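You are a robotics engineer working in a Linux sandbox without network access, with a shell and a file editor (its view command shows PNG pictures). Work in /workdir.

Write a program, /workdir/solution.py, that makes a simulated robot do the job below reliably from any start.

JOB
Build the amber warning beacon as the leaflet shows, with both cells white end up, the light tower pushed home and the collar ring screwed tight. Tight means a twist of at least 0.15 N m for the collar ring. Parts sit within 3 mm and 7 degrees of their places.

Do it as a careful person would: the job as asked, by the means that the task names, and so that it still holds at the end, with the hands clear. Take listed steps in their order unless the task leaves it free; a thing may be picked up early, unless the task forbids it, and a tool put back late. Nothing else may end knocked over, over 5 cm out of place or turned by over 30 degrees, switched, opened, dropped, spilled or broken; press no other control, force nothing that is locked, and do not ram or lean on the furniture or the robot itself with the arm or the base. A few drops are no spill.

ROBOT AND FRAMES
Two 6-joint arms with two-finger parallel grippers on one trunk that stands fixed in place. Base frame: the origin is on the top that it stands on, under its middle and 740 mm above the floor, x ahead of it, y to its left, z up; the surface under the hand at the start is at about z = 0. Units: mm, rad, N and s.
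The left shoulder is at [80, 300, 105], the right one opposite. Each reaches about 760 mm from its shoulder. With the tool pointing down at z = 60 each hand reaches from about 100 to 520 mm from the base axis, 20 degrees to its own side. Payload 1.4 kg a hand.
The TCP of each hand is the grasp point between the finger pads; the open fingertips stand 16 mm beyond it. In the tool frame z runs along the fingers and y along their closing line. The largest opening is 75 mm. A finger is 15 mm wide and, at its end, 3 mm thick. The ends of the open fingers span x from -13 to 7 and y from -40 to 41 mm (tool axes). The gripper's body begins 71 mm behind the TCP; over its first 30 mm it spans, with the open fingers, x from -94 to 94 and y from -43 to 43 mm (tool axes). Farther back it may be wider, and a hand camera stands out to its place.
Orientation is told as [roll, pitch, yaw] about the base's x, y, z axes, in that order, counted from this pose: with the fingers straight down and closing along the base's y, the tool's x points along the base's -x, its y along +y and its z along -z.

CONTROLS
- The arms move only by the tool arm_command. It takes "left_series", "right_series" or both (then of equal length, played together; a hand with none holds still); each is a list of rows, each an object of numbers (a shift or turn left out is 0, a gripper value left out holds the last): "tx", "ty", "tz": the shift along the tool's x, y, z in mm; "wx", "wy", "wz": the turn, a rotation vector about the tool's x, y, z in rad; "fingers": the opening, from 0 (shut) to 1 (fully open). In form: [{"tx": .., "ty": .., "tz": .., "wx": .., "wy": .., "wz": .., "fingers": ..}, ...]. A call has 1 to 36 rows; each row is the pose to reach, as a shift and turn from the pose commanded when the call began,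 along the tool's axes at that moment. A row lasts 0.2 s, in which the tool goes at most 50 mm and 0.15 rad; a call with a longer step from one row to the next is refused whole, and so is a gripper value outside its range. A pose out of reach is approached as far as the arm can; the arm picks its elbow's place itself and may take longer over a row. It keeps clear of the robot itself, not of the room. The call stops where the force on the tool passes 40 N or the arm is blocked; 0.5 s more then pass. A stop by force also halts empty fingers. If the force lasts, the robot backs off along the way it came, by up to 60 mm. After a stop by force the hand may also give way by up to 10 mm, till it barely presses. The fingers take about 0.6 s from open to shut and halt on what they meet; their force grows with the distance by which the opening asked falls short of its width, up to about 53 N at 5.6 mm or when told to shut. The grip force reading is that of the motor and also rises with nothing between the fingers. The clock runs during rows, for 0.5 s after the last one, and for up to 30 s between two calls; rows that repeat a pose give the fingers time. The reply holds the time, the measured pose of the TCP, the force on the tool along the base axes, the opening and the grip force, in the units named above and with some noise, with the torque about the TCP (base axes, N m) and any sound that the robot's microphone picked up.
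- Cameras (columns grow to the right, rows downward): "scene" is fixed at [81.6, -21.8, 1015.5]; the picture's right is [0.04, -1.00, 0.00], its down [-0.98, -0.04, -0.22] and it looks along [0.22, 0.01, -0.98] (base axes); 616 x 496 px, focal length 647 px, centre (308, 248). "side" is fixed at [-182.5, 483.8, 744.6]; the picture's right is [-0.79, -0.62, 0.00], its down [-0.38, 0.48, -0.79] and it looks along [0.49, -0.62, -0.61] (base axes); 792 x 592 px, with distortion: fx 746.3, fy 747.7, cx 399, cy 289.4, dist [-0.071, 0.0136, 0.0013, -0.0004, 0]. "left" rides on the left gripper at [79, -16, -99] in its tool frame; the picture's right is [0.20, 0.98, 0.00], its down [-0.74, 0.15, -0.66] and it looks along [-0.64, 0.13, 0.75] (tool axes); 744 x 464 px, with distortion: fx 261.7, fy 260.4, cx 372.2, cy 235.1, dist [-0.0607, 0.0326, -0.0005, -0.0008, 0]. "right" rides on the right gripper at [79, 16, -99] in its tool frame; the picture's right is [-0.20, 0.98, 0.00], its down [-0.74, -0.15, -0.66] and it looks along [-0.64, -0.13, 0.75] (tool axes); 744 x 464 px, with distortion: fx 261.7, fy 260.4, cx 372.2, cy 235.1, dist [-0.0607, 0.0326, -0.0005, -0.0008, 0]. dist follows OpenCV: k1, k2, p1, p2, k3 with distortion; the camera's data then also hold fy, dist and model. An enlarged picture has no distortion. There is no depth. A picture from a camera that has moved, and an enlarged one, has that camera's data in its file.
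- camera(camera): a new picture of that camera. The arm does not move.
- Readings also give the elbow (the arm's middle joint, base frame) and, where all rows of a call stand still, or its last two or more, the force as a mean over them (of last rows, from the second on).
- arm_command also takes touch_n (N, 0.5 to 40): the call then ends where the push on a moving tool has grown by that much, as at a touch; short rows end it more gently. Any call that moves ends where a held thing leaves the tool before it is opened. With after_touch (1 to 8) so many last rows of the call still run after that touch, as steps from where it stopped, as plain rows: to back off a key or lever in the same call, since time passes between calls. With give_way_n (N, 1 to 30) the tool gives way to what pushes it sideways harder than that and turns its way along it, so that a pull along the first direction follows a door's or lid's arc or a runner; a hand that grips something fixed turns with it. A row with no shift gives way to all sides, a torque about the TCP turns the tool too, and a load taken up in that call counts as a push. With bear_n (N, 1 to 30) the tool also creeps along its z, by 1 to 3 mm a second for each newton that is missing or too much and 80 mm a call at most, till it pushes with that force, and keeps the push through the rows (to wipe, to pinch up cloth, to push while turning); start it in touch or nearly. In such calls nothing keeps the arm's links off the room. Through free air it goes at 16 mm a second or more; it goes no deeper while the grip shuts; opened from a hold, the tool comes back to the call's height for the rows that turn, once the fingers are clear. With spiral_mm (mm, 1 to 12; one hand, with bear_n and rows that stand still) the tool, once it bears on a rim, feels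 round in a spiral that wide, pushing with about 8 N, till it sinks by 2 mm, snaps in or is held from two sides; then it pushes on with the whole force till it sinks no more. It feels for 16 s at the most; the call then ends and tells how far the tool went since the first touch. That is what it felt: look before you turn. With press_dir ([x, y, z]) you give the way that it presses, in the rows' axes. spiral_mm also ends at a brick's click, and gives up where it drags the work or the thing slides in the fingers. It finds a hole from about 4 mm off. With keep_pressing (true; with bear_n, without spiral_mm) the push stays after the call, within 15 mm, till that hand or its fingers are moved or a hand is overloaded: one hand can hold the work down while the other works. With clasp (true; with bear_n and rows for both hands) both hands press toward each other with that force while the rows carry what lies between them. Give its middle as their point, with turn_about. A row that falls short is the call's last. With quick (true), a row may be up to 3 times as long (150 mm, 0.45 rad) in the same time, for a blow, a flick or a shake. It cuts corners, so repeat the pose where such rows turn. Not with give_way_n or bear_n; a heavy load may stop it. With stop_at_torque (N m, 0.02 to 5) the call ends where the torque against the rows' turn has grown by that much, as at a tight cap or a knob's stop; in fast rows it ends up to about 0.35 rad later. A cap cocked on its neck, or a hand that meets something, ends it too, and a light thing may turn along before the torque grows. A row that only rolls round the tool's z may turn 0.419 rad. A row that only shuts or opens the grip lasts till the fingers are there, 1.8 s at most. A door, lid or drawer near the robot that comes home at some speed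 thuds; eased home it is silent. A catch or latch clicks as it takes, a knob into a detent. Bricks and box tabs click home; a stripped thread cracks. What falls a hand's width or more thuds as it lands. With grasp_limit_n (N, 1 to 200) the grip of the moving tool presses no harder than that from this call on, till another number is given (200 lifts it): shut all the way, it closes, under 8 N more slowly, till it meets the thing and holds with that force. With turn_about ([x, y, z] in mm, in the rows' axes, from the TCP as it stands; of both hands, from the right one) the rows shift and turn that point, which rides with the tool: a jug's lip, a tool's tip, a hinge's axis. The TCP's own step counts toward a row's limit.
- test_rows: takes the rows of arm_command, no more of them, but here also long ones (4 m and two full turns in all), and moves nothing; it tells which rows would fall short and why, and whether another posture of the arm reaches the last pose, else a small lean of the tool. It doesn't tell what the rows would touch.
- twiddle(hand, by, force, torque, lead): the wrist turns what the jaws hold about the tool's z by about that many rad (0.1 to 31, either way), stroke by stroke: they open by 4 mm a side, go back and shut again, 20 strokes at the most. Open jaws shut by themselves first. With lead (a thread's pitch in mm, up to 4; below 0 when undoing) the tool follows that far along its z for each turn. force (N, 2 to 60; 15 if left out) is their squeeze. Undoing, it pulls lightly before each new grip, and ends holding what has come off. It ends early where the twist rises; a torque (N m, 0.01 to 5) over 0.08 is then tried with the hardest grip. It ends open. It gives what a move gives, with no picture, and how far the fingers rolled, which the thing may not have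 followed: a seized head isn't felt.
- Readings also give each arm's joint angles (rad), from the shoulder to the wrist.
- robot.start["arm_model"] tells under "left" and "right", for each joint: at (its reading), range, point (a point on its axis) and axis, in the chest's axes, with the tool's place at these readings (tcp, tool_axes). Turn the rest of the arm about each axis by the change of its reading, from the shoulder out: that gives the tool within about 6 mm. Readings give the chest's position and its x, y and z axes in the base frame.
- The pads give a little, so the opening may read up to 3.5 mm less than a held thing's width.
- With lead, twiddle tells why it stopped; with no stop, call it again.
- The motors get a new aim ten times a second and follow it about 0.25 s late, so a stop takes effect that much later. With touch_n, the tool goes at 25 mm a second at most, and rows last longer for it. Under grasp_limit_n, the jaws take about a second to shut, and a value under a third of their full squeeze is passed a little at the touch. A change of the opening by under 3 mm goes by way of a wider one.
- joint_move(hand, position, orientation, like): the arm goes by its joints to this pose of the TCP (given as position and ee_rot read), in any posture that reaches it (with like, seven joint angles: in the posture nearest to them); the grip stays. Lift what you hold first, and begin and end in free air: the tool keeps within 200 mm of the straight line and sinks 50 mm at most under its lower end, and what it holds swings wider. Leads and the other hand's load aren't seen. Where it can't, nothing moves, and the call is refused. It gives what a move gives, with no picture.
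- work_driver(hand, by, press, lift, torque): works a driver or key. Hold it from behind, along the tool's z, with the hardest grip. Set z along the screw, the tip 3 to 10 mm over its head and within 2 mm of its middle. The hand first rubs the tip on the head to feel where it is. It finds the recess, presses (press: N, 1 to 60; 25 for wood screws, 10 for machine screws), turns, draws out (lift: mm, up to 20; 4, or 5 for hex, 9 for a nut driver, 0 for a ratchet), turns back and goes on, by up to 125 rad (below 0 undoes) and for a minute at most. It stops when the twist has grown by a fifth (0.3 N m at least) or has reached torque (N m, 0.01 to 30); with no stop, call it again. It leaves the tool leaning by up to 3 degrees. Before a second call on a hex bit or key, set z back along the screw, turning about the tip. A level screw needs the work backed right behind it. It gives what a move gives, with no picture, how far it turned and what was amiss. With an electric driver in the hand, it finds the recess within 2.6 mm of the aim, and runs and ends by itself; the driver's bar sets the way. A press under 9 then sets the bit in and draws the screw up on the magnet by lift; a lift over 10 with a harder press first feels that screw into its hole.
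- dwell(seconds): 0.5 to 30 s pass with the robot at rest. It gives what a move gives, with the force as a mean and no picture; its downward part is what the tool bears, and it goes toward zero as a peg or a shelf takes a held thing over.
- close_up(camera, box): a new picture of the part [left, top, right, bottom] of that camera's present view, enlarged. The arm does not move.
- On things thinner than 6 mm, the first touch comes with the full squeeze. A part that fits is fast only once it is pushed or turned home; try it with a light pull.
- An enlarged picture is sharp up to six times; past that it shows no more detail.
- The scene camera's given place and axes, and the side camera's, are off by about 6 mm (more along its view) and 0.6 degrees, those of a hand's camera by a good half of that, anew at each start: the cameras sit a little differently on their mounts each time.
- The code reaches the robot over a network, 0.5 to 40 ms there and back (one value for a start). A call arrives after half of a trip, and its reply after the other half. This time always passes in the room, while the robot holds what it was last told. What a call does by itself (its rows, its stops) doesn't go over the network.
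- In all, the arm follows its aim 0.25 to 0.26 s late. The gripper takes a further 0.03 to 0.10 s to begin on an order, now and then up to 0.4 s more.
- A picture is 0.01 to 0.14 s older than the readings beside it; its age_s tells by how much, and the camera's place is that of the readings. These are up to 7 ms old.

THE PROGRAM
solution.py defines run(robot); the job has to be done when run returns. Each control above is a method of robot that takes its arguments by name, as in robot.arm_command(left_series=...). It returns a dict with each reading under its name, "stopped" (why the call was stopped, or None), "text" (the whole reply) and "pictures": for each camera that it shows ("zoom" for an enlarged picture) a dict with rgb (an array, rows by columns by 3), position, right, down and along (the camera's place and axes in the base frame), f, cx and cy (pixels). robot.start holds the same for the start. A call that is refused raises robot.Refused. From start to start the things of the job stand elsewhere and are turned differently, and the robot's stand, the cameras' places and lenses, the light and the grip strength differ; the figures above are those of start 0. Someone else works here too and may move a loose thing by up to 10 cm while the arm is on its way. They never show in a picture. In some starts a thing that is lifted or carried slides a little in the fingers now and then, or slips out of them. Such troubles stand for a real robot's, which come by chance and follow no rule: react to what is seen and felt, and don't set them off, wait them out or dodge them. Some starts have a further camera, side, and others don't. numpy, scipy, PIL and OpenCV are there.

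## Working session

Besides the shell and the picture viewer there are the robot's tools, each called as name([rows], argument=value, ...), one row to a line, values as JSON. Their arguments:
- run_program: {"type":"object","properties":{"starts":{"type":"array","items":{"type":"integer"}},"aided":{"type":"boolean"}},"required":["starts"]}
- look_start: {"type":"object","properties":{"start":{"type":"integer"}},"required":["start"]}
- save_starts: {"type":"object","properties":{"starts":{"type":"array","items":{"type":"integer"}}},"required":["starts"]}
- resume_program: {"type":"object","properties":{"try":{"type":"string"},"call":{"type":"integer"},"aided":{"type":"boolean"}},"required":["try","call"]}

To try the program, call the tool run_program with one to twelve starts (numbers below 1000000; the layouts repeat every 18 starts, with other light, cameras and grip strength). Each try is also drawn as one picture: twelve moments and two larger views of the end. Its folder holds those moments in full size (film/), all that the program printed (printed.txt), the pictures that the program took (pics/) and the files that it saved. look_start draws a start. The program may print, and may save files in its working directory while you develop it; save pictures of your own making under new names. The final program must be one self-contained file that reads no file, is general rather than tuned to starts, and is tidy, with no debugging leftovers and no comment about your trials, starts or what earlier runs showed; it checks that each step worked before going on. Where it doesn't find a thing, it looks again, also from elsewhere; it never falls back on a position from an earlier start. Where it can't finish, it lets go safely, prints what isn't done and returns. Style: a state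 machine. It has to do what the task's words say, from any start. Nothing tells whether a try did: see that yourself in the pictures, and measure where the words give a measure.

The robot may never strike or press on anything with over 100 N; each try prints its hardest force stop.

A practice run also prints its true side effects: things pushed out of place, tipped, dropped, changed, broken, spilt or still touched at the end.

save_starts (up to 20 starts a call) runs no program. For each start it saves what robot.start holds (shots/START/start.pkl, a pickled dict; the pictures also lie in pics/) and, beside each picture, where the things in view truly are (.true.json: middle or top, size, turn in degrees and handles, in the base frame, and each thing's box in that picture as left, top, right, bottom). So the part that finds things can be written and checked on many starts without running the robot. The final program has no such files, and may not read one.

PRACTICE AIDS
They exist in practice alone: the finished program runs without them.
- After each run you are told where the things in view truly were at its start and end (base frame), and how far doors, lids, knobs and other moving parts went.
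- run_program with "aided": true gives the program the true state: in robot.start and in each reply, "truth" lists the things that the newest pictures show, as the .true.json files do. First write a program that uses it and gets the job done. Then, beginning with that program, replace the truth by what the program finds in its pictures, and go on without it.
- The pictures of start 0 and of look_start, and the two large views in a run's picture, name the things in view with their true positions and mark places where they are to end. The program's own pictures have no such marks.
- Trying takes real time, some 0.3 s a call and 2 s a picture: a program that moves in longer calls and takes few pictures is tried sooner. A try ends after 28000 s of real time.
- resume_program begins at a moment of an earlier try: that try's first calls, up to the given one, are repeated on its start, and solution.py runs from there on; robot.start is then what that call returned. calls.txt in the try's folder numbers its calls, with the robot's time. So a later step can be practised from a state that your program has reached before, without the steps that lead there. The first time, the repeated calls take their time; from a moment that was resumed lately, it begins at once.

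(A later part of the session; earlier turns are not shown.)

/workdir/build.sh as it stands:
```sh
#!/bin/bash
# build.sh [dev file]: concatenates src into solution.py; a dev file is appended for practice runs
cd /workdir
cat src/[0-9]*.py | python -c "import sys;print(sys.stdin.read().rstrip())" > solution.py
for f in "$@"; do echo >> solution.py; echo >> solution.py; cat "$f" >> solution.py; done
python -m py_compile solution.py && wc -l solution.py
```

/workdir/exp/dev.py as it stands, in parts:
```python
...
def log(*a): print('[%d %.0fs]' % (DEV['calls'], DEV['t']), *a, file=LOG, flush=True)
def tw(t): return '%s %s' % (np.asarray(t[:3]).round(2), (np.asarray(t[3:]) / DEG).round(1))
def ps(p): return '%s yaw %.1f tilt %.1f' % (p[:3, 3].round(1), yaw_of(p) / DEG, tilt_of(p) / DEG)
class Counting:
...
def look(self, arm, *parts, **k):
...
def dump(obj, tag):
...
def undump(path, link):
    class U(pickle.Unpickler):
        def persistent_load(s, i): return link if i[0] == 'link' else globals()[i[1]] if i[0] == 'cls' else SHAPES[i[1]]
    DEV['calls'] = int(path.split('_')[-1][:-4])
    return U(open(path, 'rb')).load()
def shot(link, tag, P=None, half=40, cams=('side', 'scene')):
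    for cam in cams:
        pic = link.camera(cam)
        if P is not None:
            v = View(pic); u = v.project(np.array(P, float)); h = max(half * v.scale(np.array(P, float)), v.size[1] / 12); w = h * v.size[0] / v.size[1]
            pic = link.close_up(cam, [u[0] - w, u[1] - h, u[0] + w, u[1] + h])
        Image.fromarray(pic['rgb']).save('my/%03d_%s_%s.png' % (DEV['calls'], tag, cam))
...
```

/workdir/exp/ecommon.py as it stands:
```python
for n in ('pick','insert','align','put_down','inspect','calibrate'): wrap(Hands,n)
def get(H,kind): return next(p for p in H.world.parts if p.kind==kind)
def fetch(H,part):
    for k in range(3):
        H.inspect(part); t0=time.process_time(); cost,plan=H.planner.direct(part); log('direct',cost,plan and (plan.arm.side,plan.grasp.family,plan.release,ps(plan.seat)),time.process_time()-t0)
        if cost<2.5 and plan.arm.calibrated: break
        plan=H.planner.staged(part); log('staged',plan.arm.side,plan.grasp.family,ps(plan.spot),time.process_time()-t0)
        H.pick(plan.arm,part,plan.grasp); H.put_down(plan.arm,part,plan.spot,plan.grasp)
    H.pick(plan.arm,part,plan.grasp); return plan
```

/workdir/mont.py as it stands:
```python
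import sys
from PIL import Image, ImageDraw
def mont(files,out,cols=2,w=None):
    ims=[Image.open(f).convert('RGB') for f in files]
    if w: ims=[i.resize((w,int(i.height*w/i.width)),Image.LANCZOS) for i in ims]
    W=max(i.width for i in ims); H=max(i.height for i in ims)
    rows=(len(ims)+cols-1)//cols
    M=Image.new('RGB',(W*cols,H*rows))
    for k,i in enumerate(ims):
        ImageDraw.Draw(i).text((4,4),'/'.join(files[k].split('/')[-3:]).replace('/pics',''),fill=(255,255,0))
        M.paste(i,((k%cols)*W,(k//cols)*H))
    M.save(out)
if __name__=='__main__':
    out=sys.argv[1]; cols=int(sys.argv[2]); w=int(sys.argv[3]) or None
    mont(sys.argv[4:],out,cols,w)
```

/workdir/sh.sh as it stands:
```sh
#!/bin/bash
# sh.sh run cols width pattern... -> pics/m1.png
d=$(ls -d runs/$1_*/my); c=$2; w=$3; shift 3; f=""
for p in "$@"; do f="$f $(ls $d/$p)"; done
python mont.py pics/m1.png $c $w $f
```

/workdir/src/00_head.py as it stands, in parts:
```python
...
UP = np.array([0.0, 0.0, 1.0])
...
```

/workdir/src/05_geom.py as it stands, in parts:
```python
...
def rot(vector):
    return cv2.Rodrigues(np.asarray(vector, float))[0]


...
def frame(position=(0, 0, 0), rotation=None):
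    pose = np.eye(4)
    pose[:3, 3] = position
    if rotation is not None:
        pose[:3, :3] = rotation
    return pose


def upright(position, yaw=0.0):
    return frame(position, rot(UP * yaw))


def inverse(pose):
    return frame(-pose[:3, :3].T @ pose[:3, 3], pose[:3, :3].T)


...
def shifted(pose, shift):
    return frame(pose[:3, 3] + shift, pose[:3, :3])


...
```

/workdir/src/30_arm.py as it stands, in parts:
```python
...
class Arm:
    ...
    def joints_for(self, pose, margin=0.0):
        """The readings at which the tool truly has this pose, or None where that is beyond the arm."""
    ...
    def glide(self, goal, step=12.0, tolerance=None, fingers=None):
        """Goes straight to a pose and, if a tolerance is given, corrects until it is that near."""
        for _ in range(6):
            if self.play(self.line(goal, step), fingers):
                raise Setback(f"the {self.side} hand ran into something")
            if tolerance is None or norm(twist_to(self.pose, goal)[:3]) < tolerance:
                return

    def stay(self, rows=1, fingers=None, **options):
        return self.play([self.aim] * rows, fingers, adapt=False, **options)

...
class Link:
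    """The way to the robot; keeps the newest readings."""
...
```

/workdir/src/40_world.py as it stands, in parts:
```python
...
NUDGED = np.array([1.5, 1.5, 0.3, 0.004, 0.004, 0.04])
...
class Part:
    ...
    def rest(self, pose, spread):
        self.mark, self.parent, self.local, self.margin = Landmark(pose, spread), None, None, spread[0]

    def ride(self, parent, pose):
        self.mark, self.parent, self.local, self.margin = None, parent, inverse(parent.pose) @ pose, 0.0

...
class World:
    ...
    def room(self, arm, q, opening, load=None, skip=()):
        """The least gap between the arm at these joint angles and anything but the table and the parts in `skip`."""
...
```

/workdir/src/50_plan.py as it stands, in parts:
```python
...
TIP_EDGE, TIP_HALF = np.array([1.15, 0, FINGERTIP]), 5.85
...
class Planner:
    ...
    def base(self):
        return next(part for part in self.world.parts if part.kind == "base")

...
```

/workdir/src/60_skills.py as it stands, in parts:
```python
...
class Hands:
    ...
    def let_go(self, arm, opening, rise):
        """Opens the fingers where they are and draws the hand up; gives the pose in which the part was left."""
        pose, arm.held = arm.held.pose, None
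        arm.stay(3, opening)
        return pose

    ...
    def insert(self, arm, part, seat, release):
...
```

View /workdir/pics/m1.png

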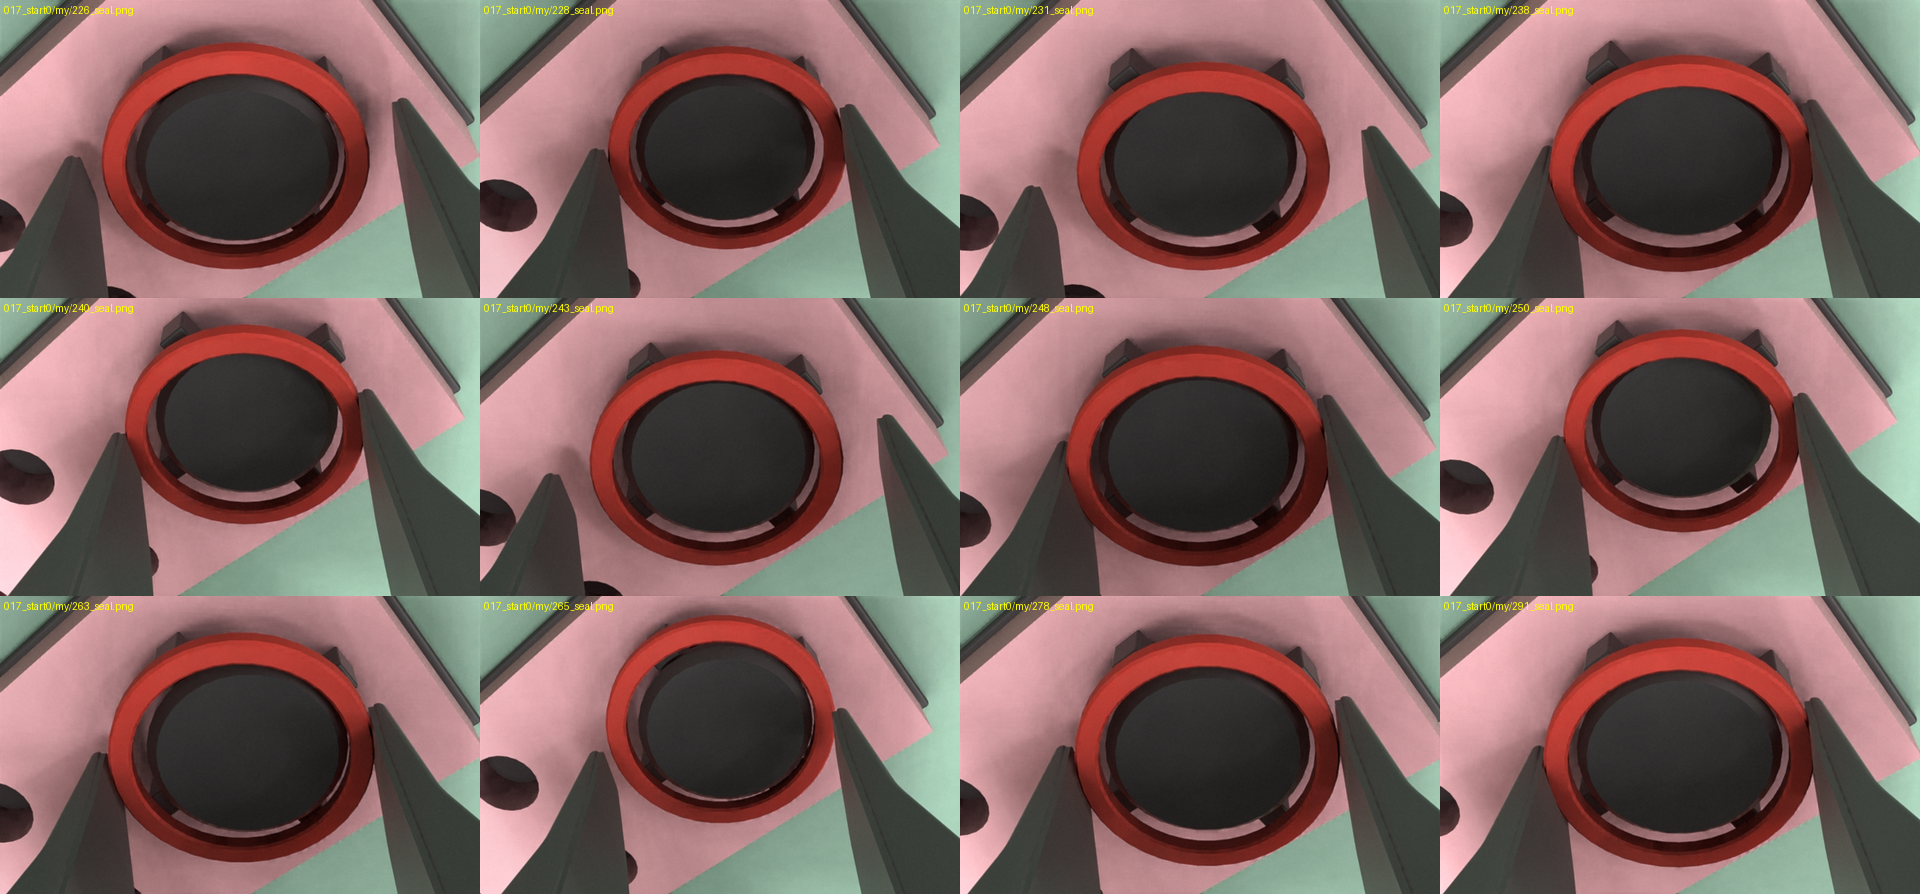

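```bash
cd /workdir && sed -n 1,8p runs/017_start0/log.txt | cut -c1-150; cat > exp/e3.py <<'EOF'
def run(robot):
    link=Link(Counting(robot)); H=undump('/workdir/runs/014_start0/state_229.pkl',link); W=H.world; arm=H.arms[0]; base=H.planner.base
    seal=part=get(H,'seal'); plan=H.plan
    try:
        arm.glide(shifted(arm.pose,[-15,-85,0]),step=8); H.look(arm,seal); log('local',ps(part.local))
        p=seal.pose; arm.glide(shifted(arm.pose,-UP*(p[2,3]-3)),step=3); H.look(arm,seal)
        pose=seal.pose; arm.held=None; arm.stay(2,60); seal.rest(upright(pose[:3,3]*[1,1,0]),NUDGED*2)
        pose,=H.look(arm,seal); g=shifted(pose@plan.grasp.local,UP*1.5); arm.glide(g,step=3,tolerance=0.6); pose,=H.look(arm,seal); log('in tool',ps(inverse(arm.pose)@pose)); dump(H,'table')
        for w in (49,45.5,42,38): arm.stay(1,w); arm.stay(1); H.look(arm,seal)
        arm.glide(shifted(arm.pose,UP*12),step=3);H.look(arm,seal)
    except Exception: log(traceback.format_exc()); print(traceback.format_exc())
EOF
./build.sh exp/dev.py exp/ecommon.py exp/e3.py
```

```text
[220 0s] TRIAL 3.5 48.6
[221 0s] look seal q 0.99 n 171 moved [ 0.78 -0.3  -0.75] [0.1 0.  0. ] sd [1.8 1.8 1.5] -> [266.4  49.1  24.1] yaw 92.1 tilt 0.1
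[222 259s]    arm r 2  F [-0.2, 0.4, 0.5] T [-0.01, 0.03, -0.02] w 64.0 0.2  
[223 259s] look seal q 0.99 n 171 moved [ 0.78 -0.3  -0.58] [ 0.1 -0.1 -0. ] sd [1.4 1.4 1.4] -> [266.6  49.   24.2] yaw 92.4 tilt 0.1
[224 260s]    arm r 1  F [0.1, 0.3, 0.2] T [-0.01, 0.0, -0.05] w 54.2 0.2  
[225 261s]    arm r 1 {'grasp_limit_n': 20} F [-0.6, -0.5, -0.5] T [-0.02, -0.03, -0.04] w 59.8 0.0 stopped in row 1 (right hand): the held thing left
[226 261s] look seal q 0.99 n 170 moved [ 1.71 -0.15 -0.47] [0.1 0.1 0. ] sd [1.4 1.4 1.4] -> [267.6  49.1  24.3] yaw 92.4 tilt 0.1
[226 261s] local [ 1.2 -0.4 12.8] yaw -53.0 tilt 179.7
1530 solution.py
```

resume_program(try="runs/014_start0", call=229, aided=true)

```text
start 0: the program ran to its end; ended at 296 s after 27 calls; force stops 0; side effects: none; picture: runs/018_start0/film.png
truly, at the start (base frame, mm): beacon base middle [424.0, -110.0, 37.0], turned 5.0 degrees; blue cell middle [445.0, -30.0, 14.0], turned -137.0 degrees; blue cell middle [162.0, -1.0, 14.0], turned 59.0 degrees; round flasher board middle [424.0, 112.0, 6.0], turned -21.0 degrees; seal ring middle [268.0, 46.0, 27.0], turned 92.0 degrees; amber lens middle [313.0, -100.0, 31.0], turned 10.0 degrees; light tower middle [394.0, -206.0, 7.0], turned 144.0 degrees; collar ring middle [260.0, -204.0, 10.0], turned -178.0 degrees; flasher board middle [416.0, 314.0, 21.0], turned -90.0 degrees; flasher board middle [372.0, 314.0, 21.0], turned -90.0 degrees; flasher board middle [416.0, 266.0, 21.0], turned -90.0 degrees; flasher board middle [372.0, 266.0, 21.0], turned -90.0 degrees; parts holder middle [393.0, 290.0, 10.0], turned -90.0 degrees; red lens middle [388.0, 410.0, 22.0], turned -94.0 degrees; speaker middle [273.0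, 290.0, 9.0], turned 90.0 degrees; light bar base middle [273.0, 455.0, 16.0], turned -90.0 degrees
truly, at the end (base frame, mm): beacon base middle [275.0, -303.0, 37.0], turned 30.0 degrees; blue cell middle [267.0, -308.0, 52.0], turned 47.0 degrees; blue cell middle [283.0, -298.0, 52.0], turned -13.0 degrees; round flasher board middle [275.0, -303.0, 72.0], turned -150.0 degrees; seal ring middle [254.0, -40.0, 2.0], turned 94.0 degrees; amber lens middle [295.0, -132.0, 31.0], turned 17.0 degrees; light tower middle [275.0, -303.0, 86.0], turned 30.0 degrees; collar ring middle [260.0, -204.0, 10.0], turned -178.0 degrees; flasher board middle [416.0, 314.0, 21.0], turned -90.0 degrees; flasher board middle [372.0, 314.0, 21.0], turned -90.0 degrees; flasher board middle [416.0, 266.0, 21.0], turned -90.0 degrees; flasher board middle [372.0, 266.0, 21.0], turned -90.0 degrees; parts holder middle [393.0, 290.0, 10.0], turned -90.0 degrees; parts holder middle [306.0, 47.0, 15.0], turned -88.0 degrees; red lens middle [388.0, 410.0, 22.0], turned -94.0 degrees; speaker middle [273.0, 290.0, 9.0], turned 90.0 degrees
```

```bash
cd /workdir && cat runs/018_start0/log.txt | cut -c1-170; ./sh.sh 018 3 600 '*.jpg'
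```

```text
[230 272s]    arm r 11  F [-0.3, 0.5, 0.3] T [-0.02, 0.02, -0.02] w 49.2 1.4  
[231 272s] look seal q 0.74 n 116 moved [ 0.58  0.7  -1.3 ] [ 0.7 -0.2 -0. ] sd [1.3 2.2 2.5] -> [253.  -35.4  35.6] yaw 92.2 tilt 0.3
[231 272s] local [ 2.   0.2 15.2] yaw 90.7 tilt 179.3
[232 275s]    arm r 12  F [-0.7, -0.8, 0.4] T [-0.03, 0.0, -0.04] w 49.2 1.5  
[233 275s] look seal q 0.93 n 146 moved [ 0.51  0.58 -1.19] [ 0.3 -0.5 -0. ] sd [1.3 2.2 2.5] -> [253.3 -35.4   5.4] yaw 92.2 tilt 0.3
[234 276s]    arm r 2  F [-0.3, 0.2, 0.0] T [-0.01, -0.01, 0.01] w 60.2 0.0  
[235 276s] look seal q 0.97 n 167 moved [ 0.39  0.29 -1.22] [ 0.   0.1 -0. ] sd [4.3 3.4 1.5] -> [253.2 -35.7  -1.2] yaw -0.0 tilt 0.1
[236 280s]    arm r 17  F [1.7, 2.1, 3.0] T [-0.29, -0.08, 0.14] w 60.2 0.2  
[237 281s]    arm r 1  F [1.5, 1.3, 1.7] T [-0.22, 0.02, 0.05] w 60.2 0.1  
[238 282s]    arm r 1  F [-1.0, -0.4, -0.5] T [-0.01, -0.03, 0.0] w 60.2 0.1  
[239 283s]    arm r 1  F [-1.5, -0.4, 1.8] T [-0.1, -0.08, 0.0] w 60.2 0.0  
[240 283s]    arm r 1  F [-0.7, 0.0, 1.0] T [-0.06, -0.05, -0.02] w 60.2 0.1  
[241 284s]    arm r 1  F [-0.3, 0.7, 0.7] T [-0.12, -0.08, 0.01] w 60.2 0.0  
[242 284s] look seal q 0.98 n 169 moved [-0.27 -0.17 -0.97] [ 0.1  0.1 -0. ] sd [1.6 1.6 1.5] -> [252.7 -36.1  -1.3] yaw 0.0 tilt 0.2
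[242 284s] in tool [ 1.2  0.1 16.7] yaw -60.4 tilt 180.0
[242 284s] STATE 242 table
[243 286s]    arm r 1  F [0.0, 1.0, 0.9] T [0.01, 0.0, -0.01] w 48.5 0.9  
[244 287s]    arm r 1  F [0.4, 0.5, -0.3] T [0.0, -0.03, 0.01] w 48.5 0.2  
[245 287s] look seal q 0.97 n 151 moved [-0.53 -0.77 -1.13] [-0.  -0.4 -0. ] sd [1.5 1.5 1.5] -> [252.3 -36.7  -1.7] yaw -0.0 tilt 0.3
[246 288s]    arm r 1  F [-0.3, -0.2, 1.0] T [-0.01, 0.0, 0.03] w 45.5 0.1  
[247 289s]    arm r 1  F [0.4, 0.5, 0.1] T [-0.01, 0.02, 0.02] w 45.5 2.0  
[248 289s] look seal q 0.49 n 75 moved [ 0.03  0.81 -0.3 ] [-0.1 -0.5 -0. ] sd [1.5 1.5 1.5] -> [252.8 -35.2  -1. ] yaw 0.0 tilt 0.4
[249 291s]    arm r 1  F [-0.4, -2.2, 1.2] T [0.01, -0.07, -0.05] w 42.0 2.0  
[250 292s]    arm r 1  F [0.5, 1.0, 0.5] T [0.01, 0.03, -0.01] w 42.0 1.2  
[251 292s] look seal q 0.37 n 52 moved [0.22 2.14 0.62] [-0.2 -0.4 -0. ] sd [1.5 1.5 1.5] -> [252.9 -33.7  -0.1] yaw 0.0 tilt 0.4
[252 293s]    arm r 1  F [0.4, 0.6, 0.2] T [-0.02, 0.0, 0.03] w 38.0 1.3  
[253 294s]    arm r 1  F [-0.2, -0.4, 0.6] T [-0.01, -0.02, -0.03] w 38.0 1.8  
[254 294s] look seal q 0.22 n 28 moved [-0.1  -0.19 -0.69] [0.1 0.2 0. ] sd [1.5 1.5 1.5] -> [252.6 -36.   -1.4] yaw 0.0 tilt 0.2
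[255 296s]    arm r 5  F [-0.5, -0.7, -0.4] T [-0.01, -0.01, -0.02] w 37.8 0.1  
[256 296s] look seal q 0.89 n 122 moved [-0.38 -2.76 -1.79] [-0.  -0.8 -0. ] sd [1.5 1.5 1.5] -> [252.4 -38.6  -2.5] yaw 0.0 tilt 0.8
```

View /workdir/pics/m1.png

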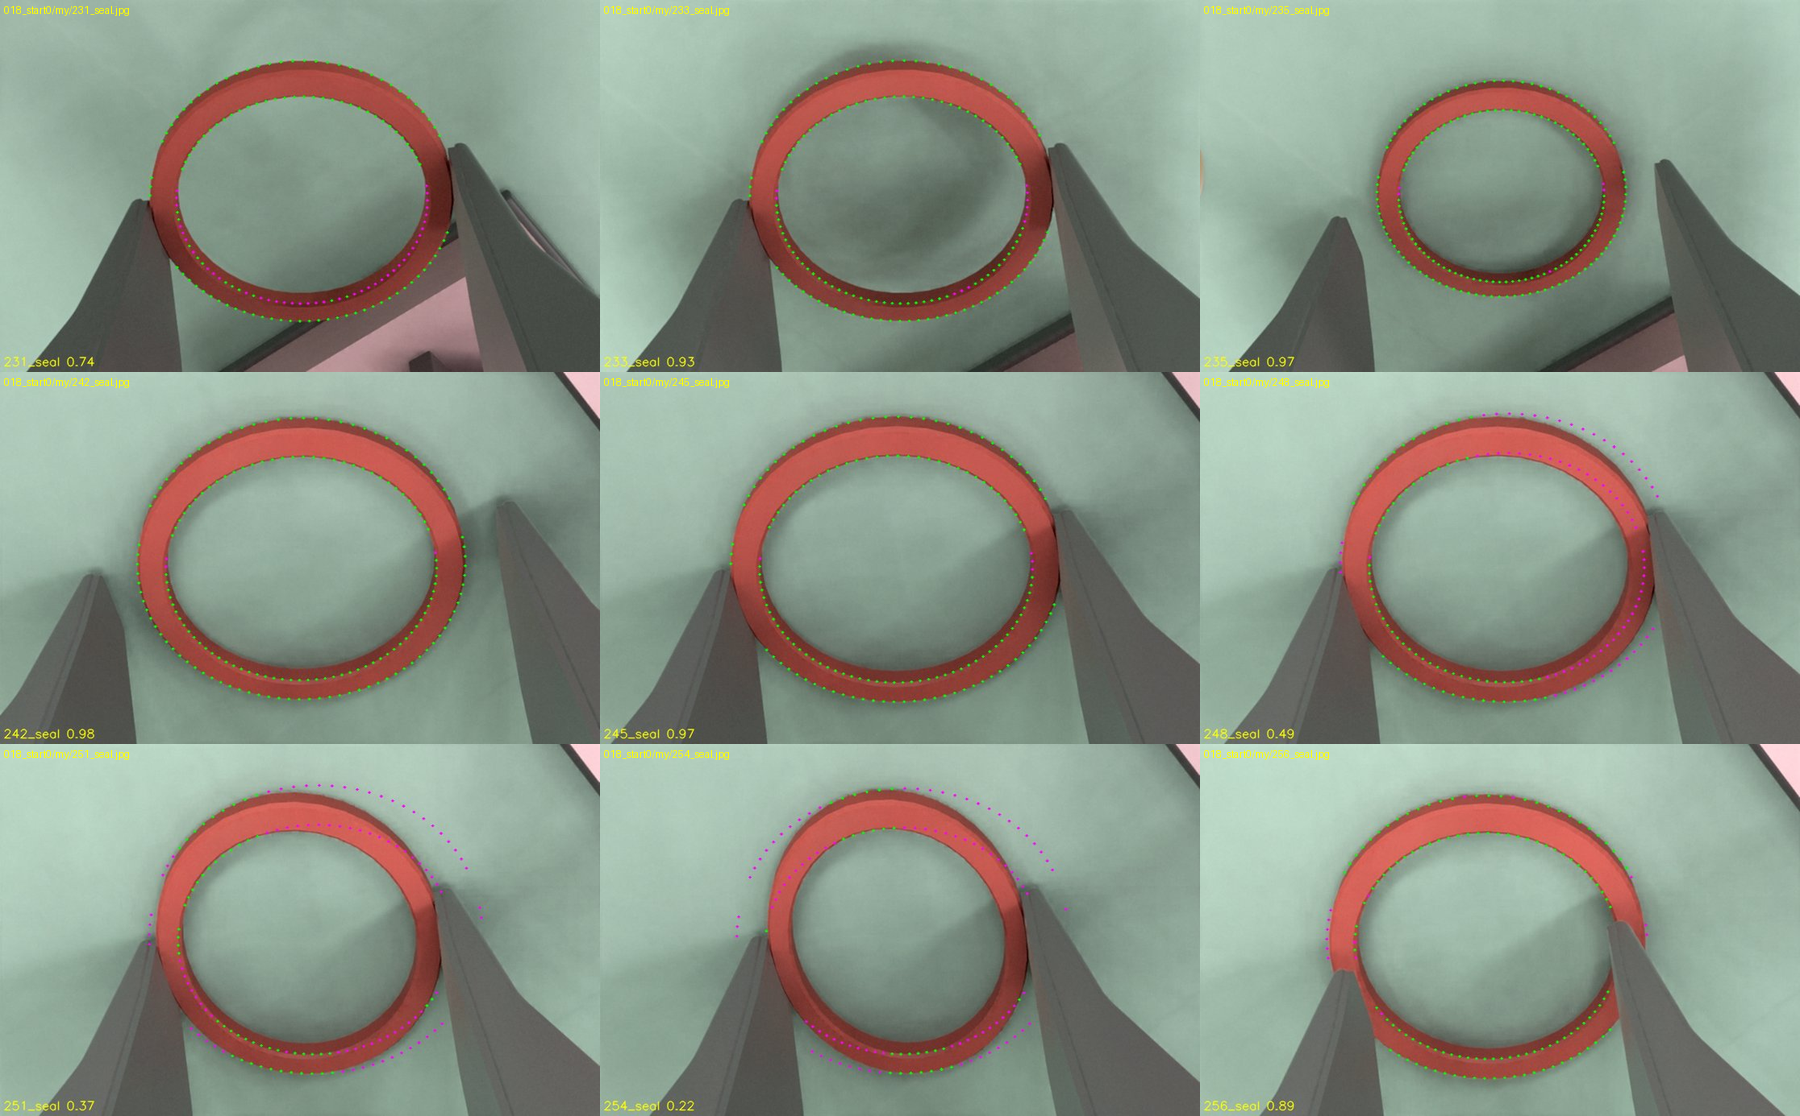

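```bash
cd /workdir
cat > exp/e3.py <<'EOF'
def run(robot):
    link=Link(Counting(robot)); H=undump('/workdir/runs/013_start0/state_220.pkl',link); W=H.world; arm=H.arms[0]; base=H.planner.base
    try:
        seal=part=get(H,'seal'); plan=H.plan
        pose,=H.look(arm,seal); arm.glide(shifted(pose@plan.grasp.local,-UP*5),step=3,tolerance=0.7); pose,=H.look(arm,seal)
        arm.stay(1,54,grasp_limit_n=200); arm.stay(1,48.7); arm.stay(1); pose,=H.look(arm,seal)
        part.ride(arm,pose); arm.held,H.grip=part,part.local; log('local',ps(part.local))
        arm.glide(shifted(arm.pose,UP*22),step=2); H.look(arm,seal); log('local',ps(part.local)); dump(H,'held')
        depth=16-part.local[2,3]
        t=H.insert(arm,part,plan.seat,max(depth,0)+0.7); log('inserted',tw(t)); shot(link,'seal',base.pose[:3,3]+[0,0,50],50,['side']); dump(H,'in')
        H.let_go(arm,arm.opening+10,0); part.ride(base,base.pose@plan.seat); part.fitted=True
        a,b=H.look(arm,base,part); log('seal',ps(inverse(a)@b))
        arm.glide(shifted(arm.pose,UP*40)); a,b=H.look(arm,base,part); log('seal',ps(inverse(a)@b)); dump(H,'seal done')
    except Exception: log(traceback.format_exc()); print(traceback.format_exc())
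EOF
./build.sh exp/dev.py exp/ecommon.py exp/e3.py
```

```text
1533 solution.py
```

resume_program(try="runs/013_start0", call=220, aided=true)

```text
start 0: the program ran to its end; ended at 285 s after 33 calls; force stops 0; side effects: none; picture: runs/019_start0/film.png
truly, at the start (base frame, mm): beacon base middle [424.0, -110.0, 37.0], turned 5.0 degrees; blue cell middle [445.0, -30.0, 14.0], turned -137.0 degrees; blue cell middle [162.0, -1.0, 14.0], turned 59.0 degrees; round flasher board middle [424.0, 112.0, 6.0], turned -21.0 degrees; seal ring middle [268.0, 46.0, 27.0], turned 92.0 degrees; amber lens middle [313.0, -100.0, 31.0], turned 10.0 degrees; light tower middle [394.0, -206.0, 7.0], turned 144.0 degrees; collar ring middle [260.0, -204.0, 10.0], turned -178.0 degrees; flasher board middle [416.0, 314.0, 21.0], turned -90.0 degrees; flasher board middle [372.0, 314.0, 21.0], turned -90.0 degrees; flasher board middle [416.0, 266.0, 21.0], turned -90.0 degrees; flasher board middle [372.0, 266.0, 21.0], turned -90.0 degrees; parts holder middle [393.0, 290.0, 10.0], turned -90.0 degrees; red lens middle [388.0, 410.0, 22.0], turned -94.0 degrees; speaker middle [273.0, 290.0, 9.0], turned 90.0 degrees; light bar base middle [273.0, 455.0, 16.0], turned -90.0 degrees
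truly, at the end (base frame, mm): beacon base middle [275.0, -303.0, 37.0], turned 30.0 degrees; blue cell middle [267.0, -308.0, 52.0], turned 47.0 degrees; round flasher board middle [275.0, -303.0, 72.0], turned -150.0 degrees; seal ring middle [273.0, -303.0, 53.0], turned 30.0 degrees; amber lens middle [313.0, -100.0, 31.0], turned 10.0 degrees; light tower middle [275.0, -303.0, 86.0], turned 30.0 degrees; collar ring middle [260.0, -204.0, 10.0], turned -178.0 degrees; flasher board middle [416.0, 314.0, 21.0], turned -90.0 degrees; flasher board middle [372.0, 314.0, 21.0], turned -90.0 degrees; flasher board middle [416.0, 266.0, 21.0], turned -90.0 degrees; flasher board middle [372.0, 266.0, 21.0], turned -90.0 degrees; parts holder middle [393.0, 290.0, 10.0], turned -90.0 degrees; red lens middle [388.0, 410.0, 22.0], turned -94.0 degrees; speaker middle [273.0, 290.0, 9.0], turned 90.0 degrees; light bar base middle [273.0, 455.0, 16.0], turned -90.0 degrees; leaflet middle [617.0, 455.0, 133.0], turned -90.0 degrees
```

```bash
cd /workdir && cat runs/019_start0/log.txt | cut -c1-170; ./sh.sh 019 4 480 '*.jpg' '*side.png'
```

```text
[221 0s] look seal q 0.99 n 171 moved [ 0.79 -0.31 -0.76] [0. 0. 0.] sd [1.5 1.5 1.4] -> [266.4  49.   24.1] yaw 92.1 tilt 0.1
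[222 258s]    arm r 2  F [-0.3, -0.3, 0.1] T [0.0, 0.0, -0.03] w 64.0 0.1  
[223 258s] look seal q 1.00 n 172 moved [ 0.73 -0.3  -0.48] [ 0. -0. -0.] sd [1.4 1.4 1.4] -> [266.5  49.   24.3] yaw 92.2 tilt 0.1
[224 259s]    arm r 1 {'grasp_limit_n': 200} F [-0.1, -0.4, 0.2] T [0.01, 0.01, 0.01] w 54.0 0.1  
[225 261s]    arm r 1  F [-0.9, -1.4, 0.4] T [0.04, -0.01, -0.01] w 49.5 1.3 stopped in row 1 (right hand): the held thing left the tool; the commanded pose is now the me
[226 262s]    arm r 1  F [-0.9, -2.9, -1.4] T [0.02, -0.03, -0.03] w 48.2 50.4  
[227 262s] look seal q 0.99 n 154 moved [-0.11 -0.5  -0.03] [0.2 0.4 0. ] sd [1.4 1.4 1.4] -> [265.8  48.7  24.7] yaw 92.3 tilt 0.4
[227 262s] local [1.  0.  9.8] yaw -159.0 tilt 179.4
[228 265s]    arm r 12  F [0.6, 0.4, -1.3] T [0.0, 0.01, 0.05] w 48.2 0.5  
[229 265s] look seal q 0.84 n 127 moved [ 1.12  1.45 -5.84] [ 1.5 -0.5 -0. ] sd [1.3 2.2 2.5] -> [266.7  50.7  38. ] yaw 92.2 tilt 1.6
[229 265s] local [-0.8 -0.3 15.7] yaw -31.2 tilt 178.3
[229 265s] STATE 229 held
[229 265s] INSERT right seal  1.0455182036952777
[230 270s]    arm r 19  F [1.4, -0.7, 0.4] T [0.04, 0.06, 0.03] w 48.2 0.0  
[230 270s] ALIGN right seal  68 1.5
[231 270s] look base q 0.81 n 184 moved [ 0.51 -0.48  0.16] [-0.1 -0.1  0.2] sd [1.5 1.5 1.4] -> [ 271.2 -301.6    0.2] yaw 28.7 tilt 0.4
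[231 270s] look seal q 0.75 n 114 moved [ 0.11 -0.06 -0.32] [-0.1 -0.1 -0. ] sd [2.5 0.6 2.5] -> [ 269.9 -300.5  113.1] yaw 28.9 tilt 0.2
[232 271s]    arm r 1  F [0.1, 0.4, 0.7] T [0.0, 0.0, -0.01] w 48.2 0.8  
[233 271s] look base q 0.80 n 184 moved [-0.08 -0.74  0.18] [-0.   0.   0.2] sd [1.5 1.5 1.4] -> [ 270.7 -301.9    0.3] yaw 28.7 tilt 0.4
[233 271s] look seal q 0.75 n 114 moved [ 0.28 -0.02 -0.41] [-0.1 -0.3  0. ] sd [2.5 0.6 2.5] -> [ 269.8 -301.2  112.9] yaw 28.8 tilt 0.1
[234 274s]    arm r 9  F [-0.4, 0.6, 1.0] T [-0.02, 0.06, 0.02] w 49.0 5.4  
[234 274s] ALIGN right seal  26 0.45
[235 274s] look base q 0.83 n 168 moved [ 0.12  0.05 -0.3 ] [-0.   0.   0.6] sd [1.5 1.5 1.4] -> [ 270.9 -301.3   -0.2] yaw 29.2 tilt 0.4
[235 274s] look seal q 0.83 n 107 moved [-1.62  0.44  2.4 ] [-0.3  1.7 -0. ] sd [2.5 0.6 2.5] -> [ 268.9 -301.5   74.2] yaw 28.5 tilt 1.5
[236 275s]    arm r 1  F [-0.3, -1.0, 0.4] T [0.02, 0.04, 0.0] w 49.0 5.5  
[237 275s] look base q 0.83 n 162 moved [-0.05  0.67  0.08] [-0.  -0.   0.5] sd [1.4 1.4 1.4] -> [ 270.7 -300.6    0.2] yaw 29.1 tilt 0.3
[237 275s] look seal q 0.82 n 106 moved [-1.32  0.3   1.99] [ 0.   1.7 -0. ] sd [2.5 0.6 2.5] -> [ 268.7 -301.    71.7] yaw 28.8 tilt 2.1
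[238 276s]    arm r 1  F [0.8, 0.0, 0.5] T [-0.01, 0.0, 0.01] w 49.0 5.4  
[239 276s] look base q 0.82 n 162 moved [-0.27  0.39  0.03] [0.1 0.1 0.5] sd [1.4 1.4 1.4] -> [ 270.5 -300.8    0.1] yaw 29.1 tilt 0.3
[239 276s] look seal q 0.80 n 102 moved [-1.31  0.32  2.01] [-0.1  1.7 -0. ] sd [2.5 0.6 2.5] -> [ 268.8 -300.4   71.5] yaw 29.2 tilt 2.1
[240 277s]    arm r 1  F [1.1, -0.3, -0.9] T [-0.03, 0.01, -0.03] w 49.0 4.8  
[241 277s] look base q 0.81 n 163 moved [-0.24  0.32 -0.04] [0.  0.1 0.4] sd [1.4 1.4 1.4] -> [ 270.5 -300.8    0.1] yaw 29.0 tilt 0.4
[241 277s] look seal q 0.80 n 102 moved [-1.32  0.32  1.99] [-0.   1.6 -0. ] sd [2.5 0.6 2.5] -> [ 268.8 -300.4   71.4] yaw 29.2 tilt 2.1
[242 278s]    arm r 3  F [0.3, 0.0, 0.3] T [0.03, 0.01, 0.02] w 49.0 5.3  
[242 278s] ALIGN right seal  11 0.45
[243 278s] look base q 0.80 n 149 moved [ 0.04  0.17 -0.43] [-0.   0.   0.1] sd [1.4 1.4 1.4] -> [ 270.8 -301.    -0.3] yaw 28.8 tilt 0.4
[243 278s] look seal q 0.87 n 93 moved [-1.41  0.34  2.09] [-0.1  1.7 -0. ] sd [2.5 0.6 2.5] -> [ 271.  -300.4   58.3] yaw 29.2 tilt 1.7
[244 280s]    arm r 1  F [0.8, -0.6, -0.1] T [0.02, 0.0, 0.02] w 49.0 5.0  
[245 280s] look base q 0.83 n 160 moved [-0.12  0.49 -0.07] [-0.  -0.   0.3] sd [1.4 1.4 1.4] -> [ 270.6 -300.6    0. ] yaw 29.0 tilt 0.3
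[245 280s] look seal q 0.88 n 88 moved [-1.33  0.26  2.02] [-0.2  1.5 -0. ] sd [2.5 0.6 2.5] -> [ 269.6 -300.1   56.7] yaw 29.2 tilt 1.7
[246 282s]    arm r 5  F [-0.8, -0.5, 2.6] T [-0.04, -0.02, -0.06] w 49.0 5.1  
[247 282s] look base q 0.78 n 169 moved [ 0.09 -0.3   0.03] [ 0.  -0.2  1. ] sd [2.2 2.2 1.4] -> [ 270.8 -301.4    0.1] yaw 29.8 tilt 0.2
[247 282s] look seal q 0.92 n 81 moved [-0.88  0.37  2.48] [ -0.1 -12.5   0. ] sd [2.5 0.6 2.5] -> [ 269.5 -301.2   50.6] yaw 28.9 tilt 12.7
[247 282s] inserted [-1.32 -0.08  6.46] [ -0.1 -12.7  -0.8]
[249 282s] STATE 249 in
[250 284s]    arm r 3  F [0.0, 0.2, 0.2] T [-0.02, 0.03, -0.01] w 59.0 0.0  
[251 284s] look base q 0.79 n 178 moved [-0.19 -0.05  0.19] [-0.  -0.   0.2] sd [1.6 1.6 1.4] -> [ 270.5 -301.3    0.3] yaw 29.6 tilt 0.3
[251 284s] look seal q 0.58 n 55 moved [ 0.41 -0.61 -0.57] [ 1.2 -2.3  0. ] sd [1. 1. 2.] -> [ 271.  -301.7   43.7] yaw 29.6 tilt 2.4
[251 284s] seal [ 0.  -0.7 43.4] yaw 0.0 tilt 2.6
[252 285s]    arm r 4  F [-0.7, -0.3, -0.5] T [0.02, -0.03, 0.01] w 59.0 0.1  
[253 285s] look base q 0.76 n 172 moved [-1.07  0.54  0.97] [-0.   0.1  0.1] sd [1.5 1.5 1.4] -> [ 269.6 -300.8    1. ] yaw 29.6 tilt 0.4
[253 285s] look seal q 0.51 n 51 moved [-0.77 -0.81  1.7 ] [-2.7 -1.5  0. ] sd [1. 1. 2.] -> [ 269.  -301.4   46.7] yaw 29.6 tilt 3.3
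[253 285s] seal [-1.1 -0.3 45.7] yaw 0.0 tilt 3.1
[253 285s] STATE 253 seal done
```

View /workdir/pics/m1.png

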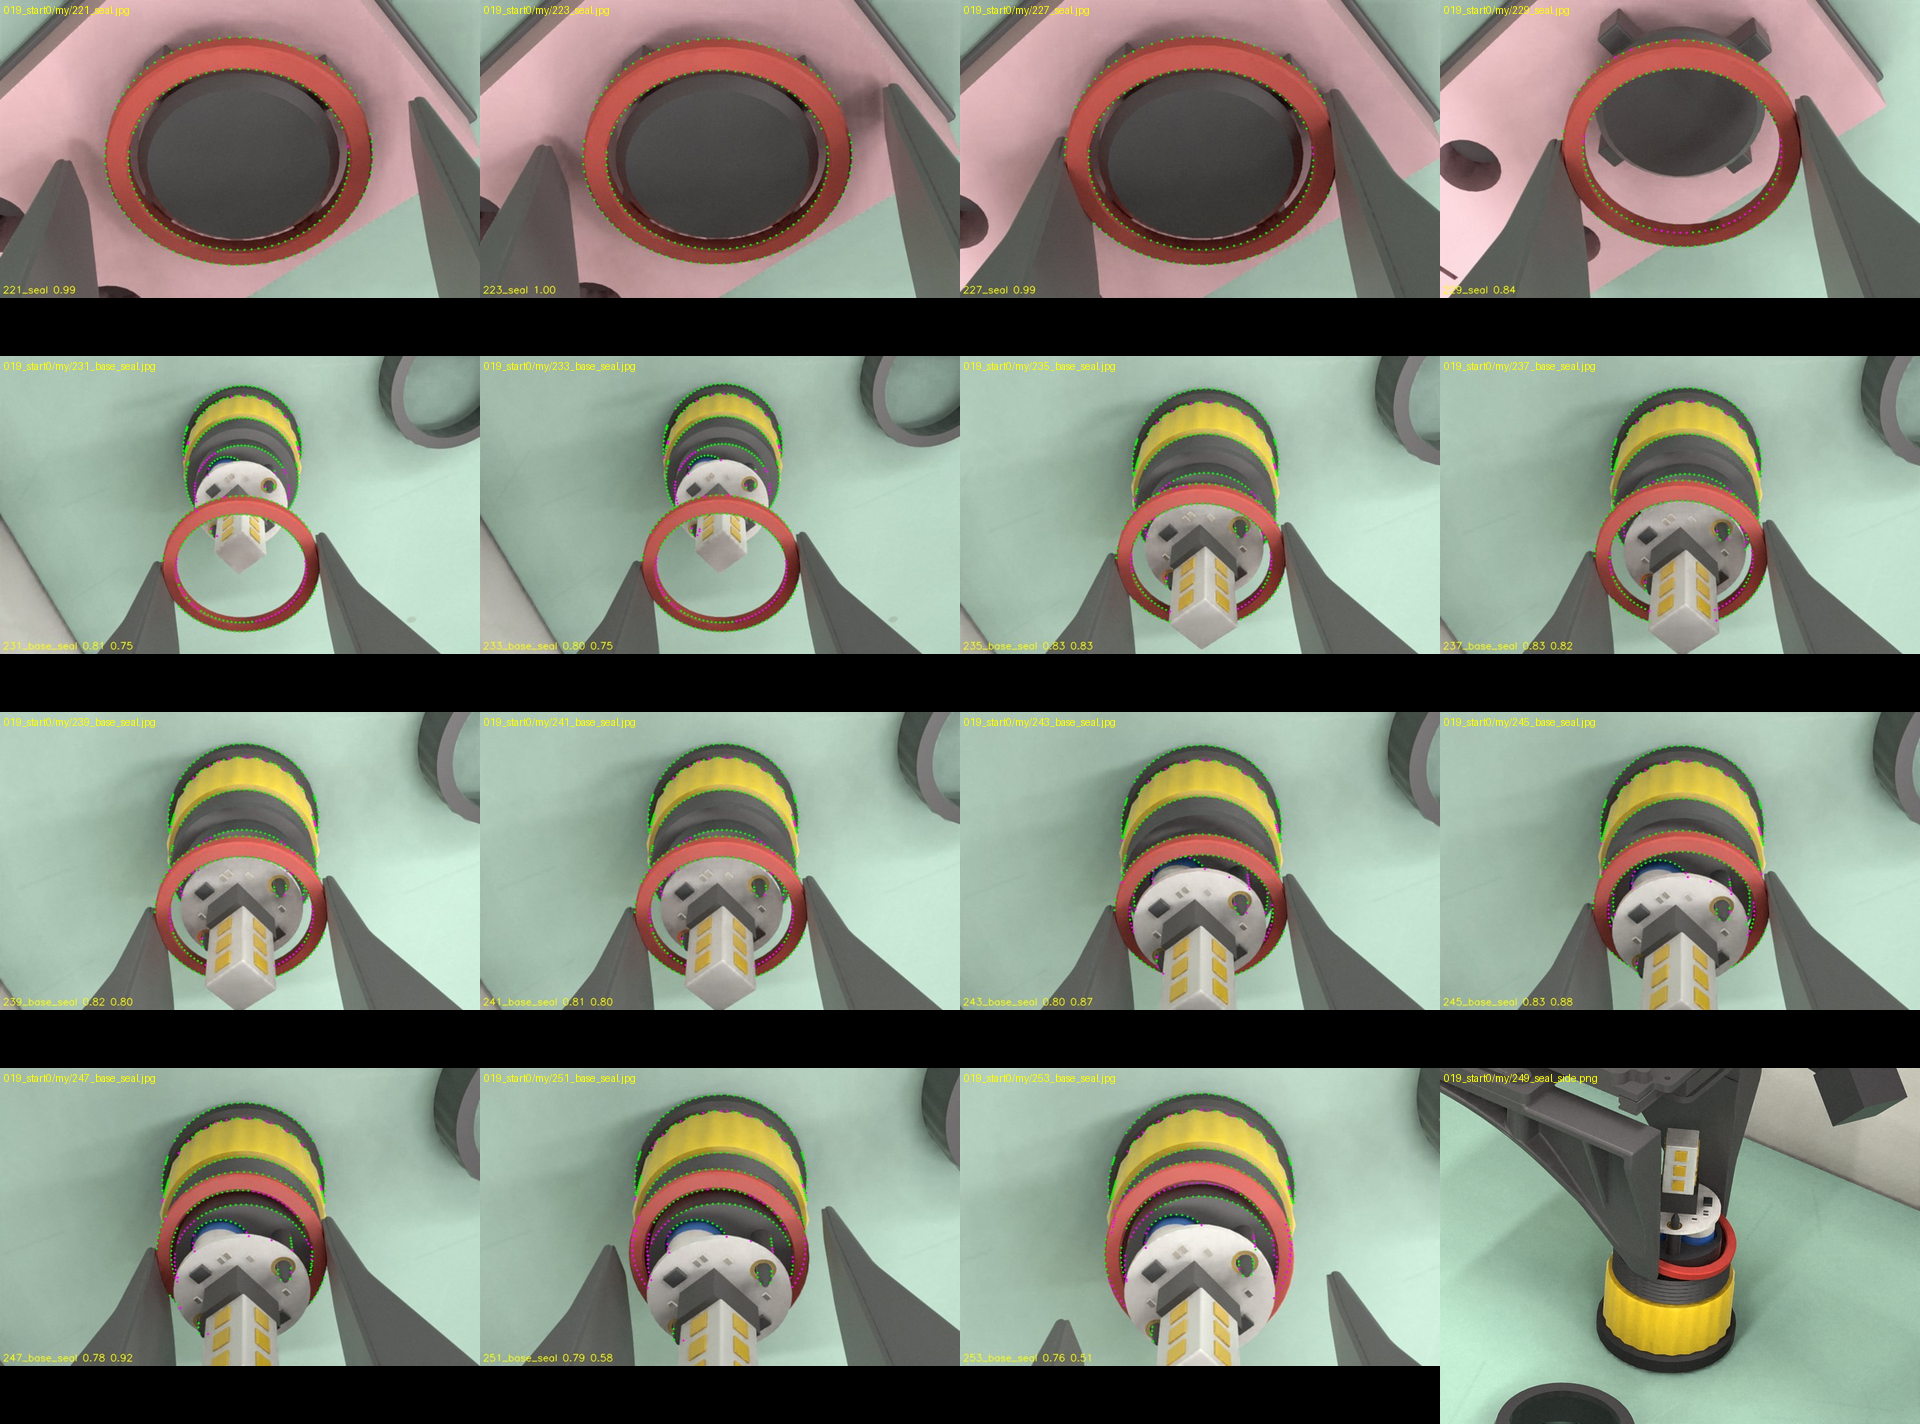

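```bash
cd /workdir
cat > exp/e3.py <<'EOF'
def run(robot):
    link=Link(Counting(robot)); H=undump('/workdir/runs/019_start0/state_253.pkl',link); W=H.world; arm=H.arms[0]; base=H.planner.base
    try:
        seal=part=get(H,'seal'); plan=H.plan; R=arm.pose[:3,:3]
        for turn in (0,np.pi/2):
            T=rot(UP*turn)@R
            def tool(z): return frame(base.pose[:3,3]*[1,1,0]+UP*z-T@TIP_EDGE,T)
            log('room',W.room(arm,arm.joints_for(tool(41)),60,skip=[base]))
            arm.glide(tool(60),fingers=62); H.look(arm,base); arm.glide(tool(41),step=5,tolerance=1)
            arm.stay(1,0,grasp_limit_n=8); H.look(arm,base,part); arm.stay(1,62); arm.glide(tool(75)); a,b=H.look(arm,base,part); log('seal',ps(inverse(a)@b))
            shot(link,'seal',base.pose[:3,3]+[0,0,50],40,['side'])
        dump(H,'centred')
    except Exception: log(traceback.format_exc()); print(traceback.format_exc())
EOF
./build.sh exp/dev.py exp/ecommon.py exp/e3.py
```

```text
1532 solution.py
```

resume_program(try="runs/019_start0", call=253, aided=true)

```text
start 0: the program ran to its end; ended at 306 s after 22 calls; force stops 0; side effects: none; picture: runs/020_start0/film.png
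truly, at the start (base frame, mm): beacon base middle [424.0, -110.0, 37.0], turned 5.0 degrees; blue cell middle [445.0, -30.0, 14.0], turned -137.0 degrees; blue cell middle [162.0, -1.0, 14.0], turned 59.0 degrees; round flasher board middle [424.0, 112.0, 6.0], turned -21.0 degrees; seal ring middle [268.0, 46.0, 27.0], turned 92.0 degrees; amber lens middle [313.0, -100.0, 31.0], turned 10.0 degrees; light tower middle [394.0, -206.0, 7.0], turned 144.0 degrees; collar ring middle [260.0, -204.0, 10.0], turned -178.0 degrees; flasher board middle [416.0, 314.0, 21.0], turned -90.0 degrees; flasher board middle [372.0, 314.0, 21.0], turned -90.0 degrees; flasher board middle [416.0, 266.0, 21.0], turned -90.0 degrees; flasher board middle [372.0, 266.0, 21.0], turned -90.0 degrees; parts holder middle [393.0, 290.0, 10.0], turned -90.0 degrees; red lens middle [388.0, 410.0, 22.0], turned -94.0 degrees; speaker middle [273.0, 290.0, 9.0], turned 90.0 degrees; light bar base middle [273.0, 455.0, 16.0], turned -90.0 degrees
truly, at the end (base frame, mm): beacon base middle [275.0, -303.0, 37.0], turned 30.0 degrees; blue cell middle [267.0, -307.0, 52.0], turned 47.0 degrees; blue cell middle [283.0, -298.0, 52.0], turned -13.0 degrees; round flasher board middle [275.0, -303.0, 72.0], turned -150.0 degrees; seal ring middle [274.0, -303.0, 48.0], turned 26.0 degrees; amber lens middle [313.0, -100.0, 31.0], turned 10.0 degrees; light tower middle [275.0, -303.0, 86.0], turned 30.0 degrees; collar ring middle [260.0, -204.0, 10.0], turned -178.0 degrees; flasher board middle [416.0, 314.0, 21.0], turned -90.0 degrees; flasher board middle [372.0, 314.0, 21.0], turned -90.0 degrees; flasher board middle [416.0, 266.0, 21.0], turned -90.0 degrees; flasher board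 middle [372.0, 266.0, 21.0], turned -90.0 degrees; parts holder middle [393.0, 290.0, 10.0], turned -90.0 degrees; red lens middle [388.0, 410.0, 22.0], turned -94.0 degrees; speaker middle [273.0, 290.0, 9.0], turned 90.0 degrees; light bar base middle [273.0, 455.0, 16.0], turned -90.0 degrees
```

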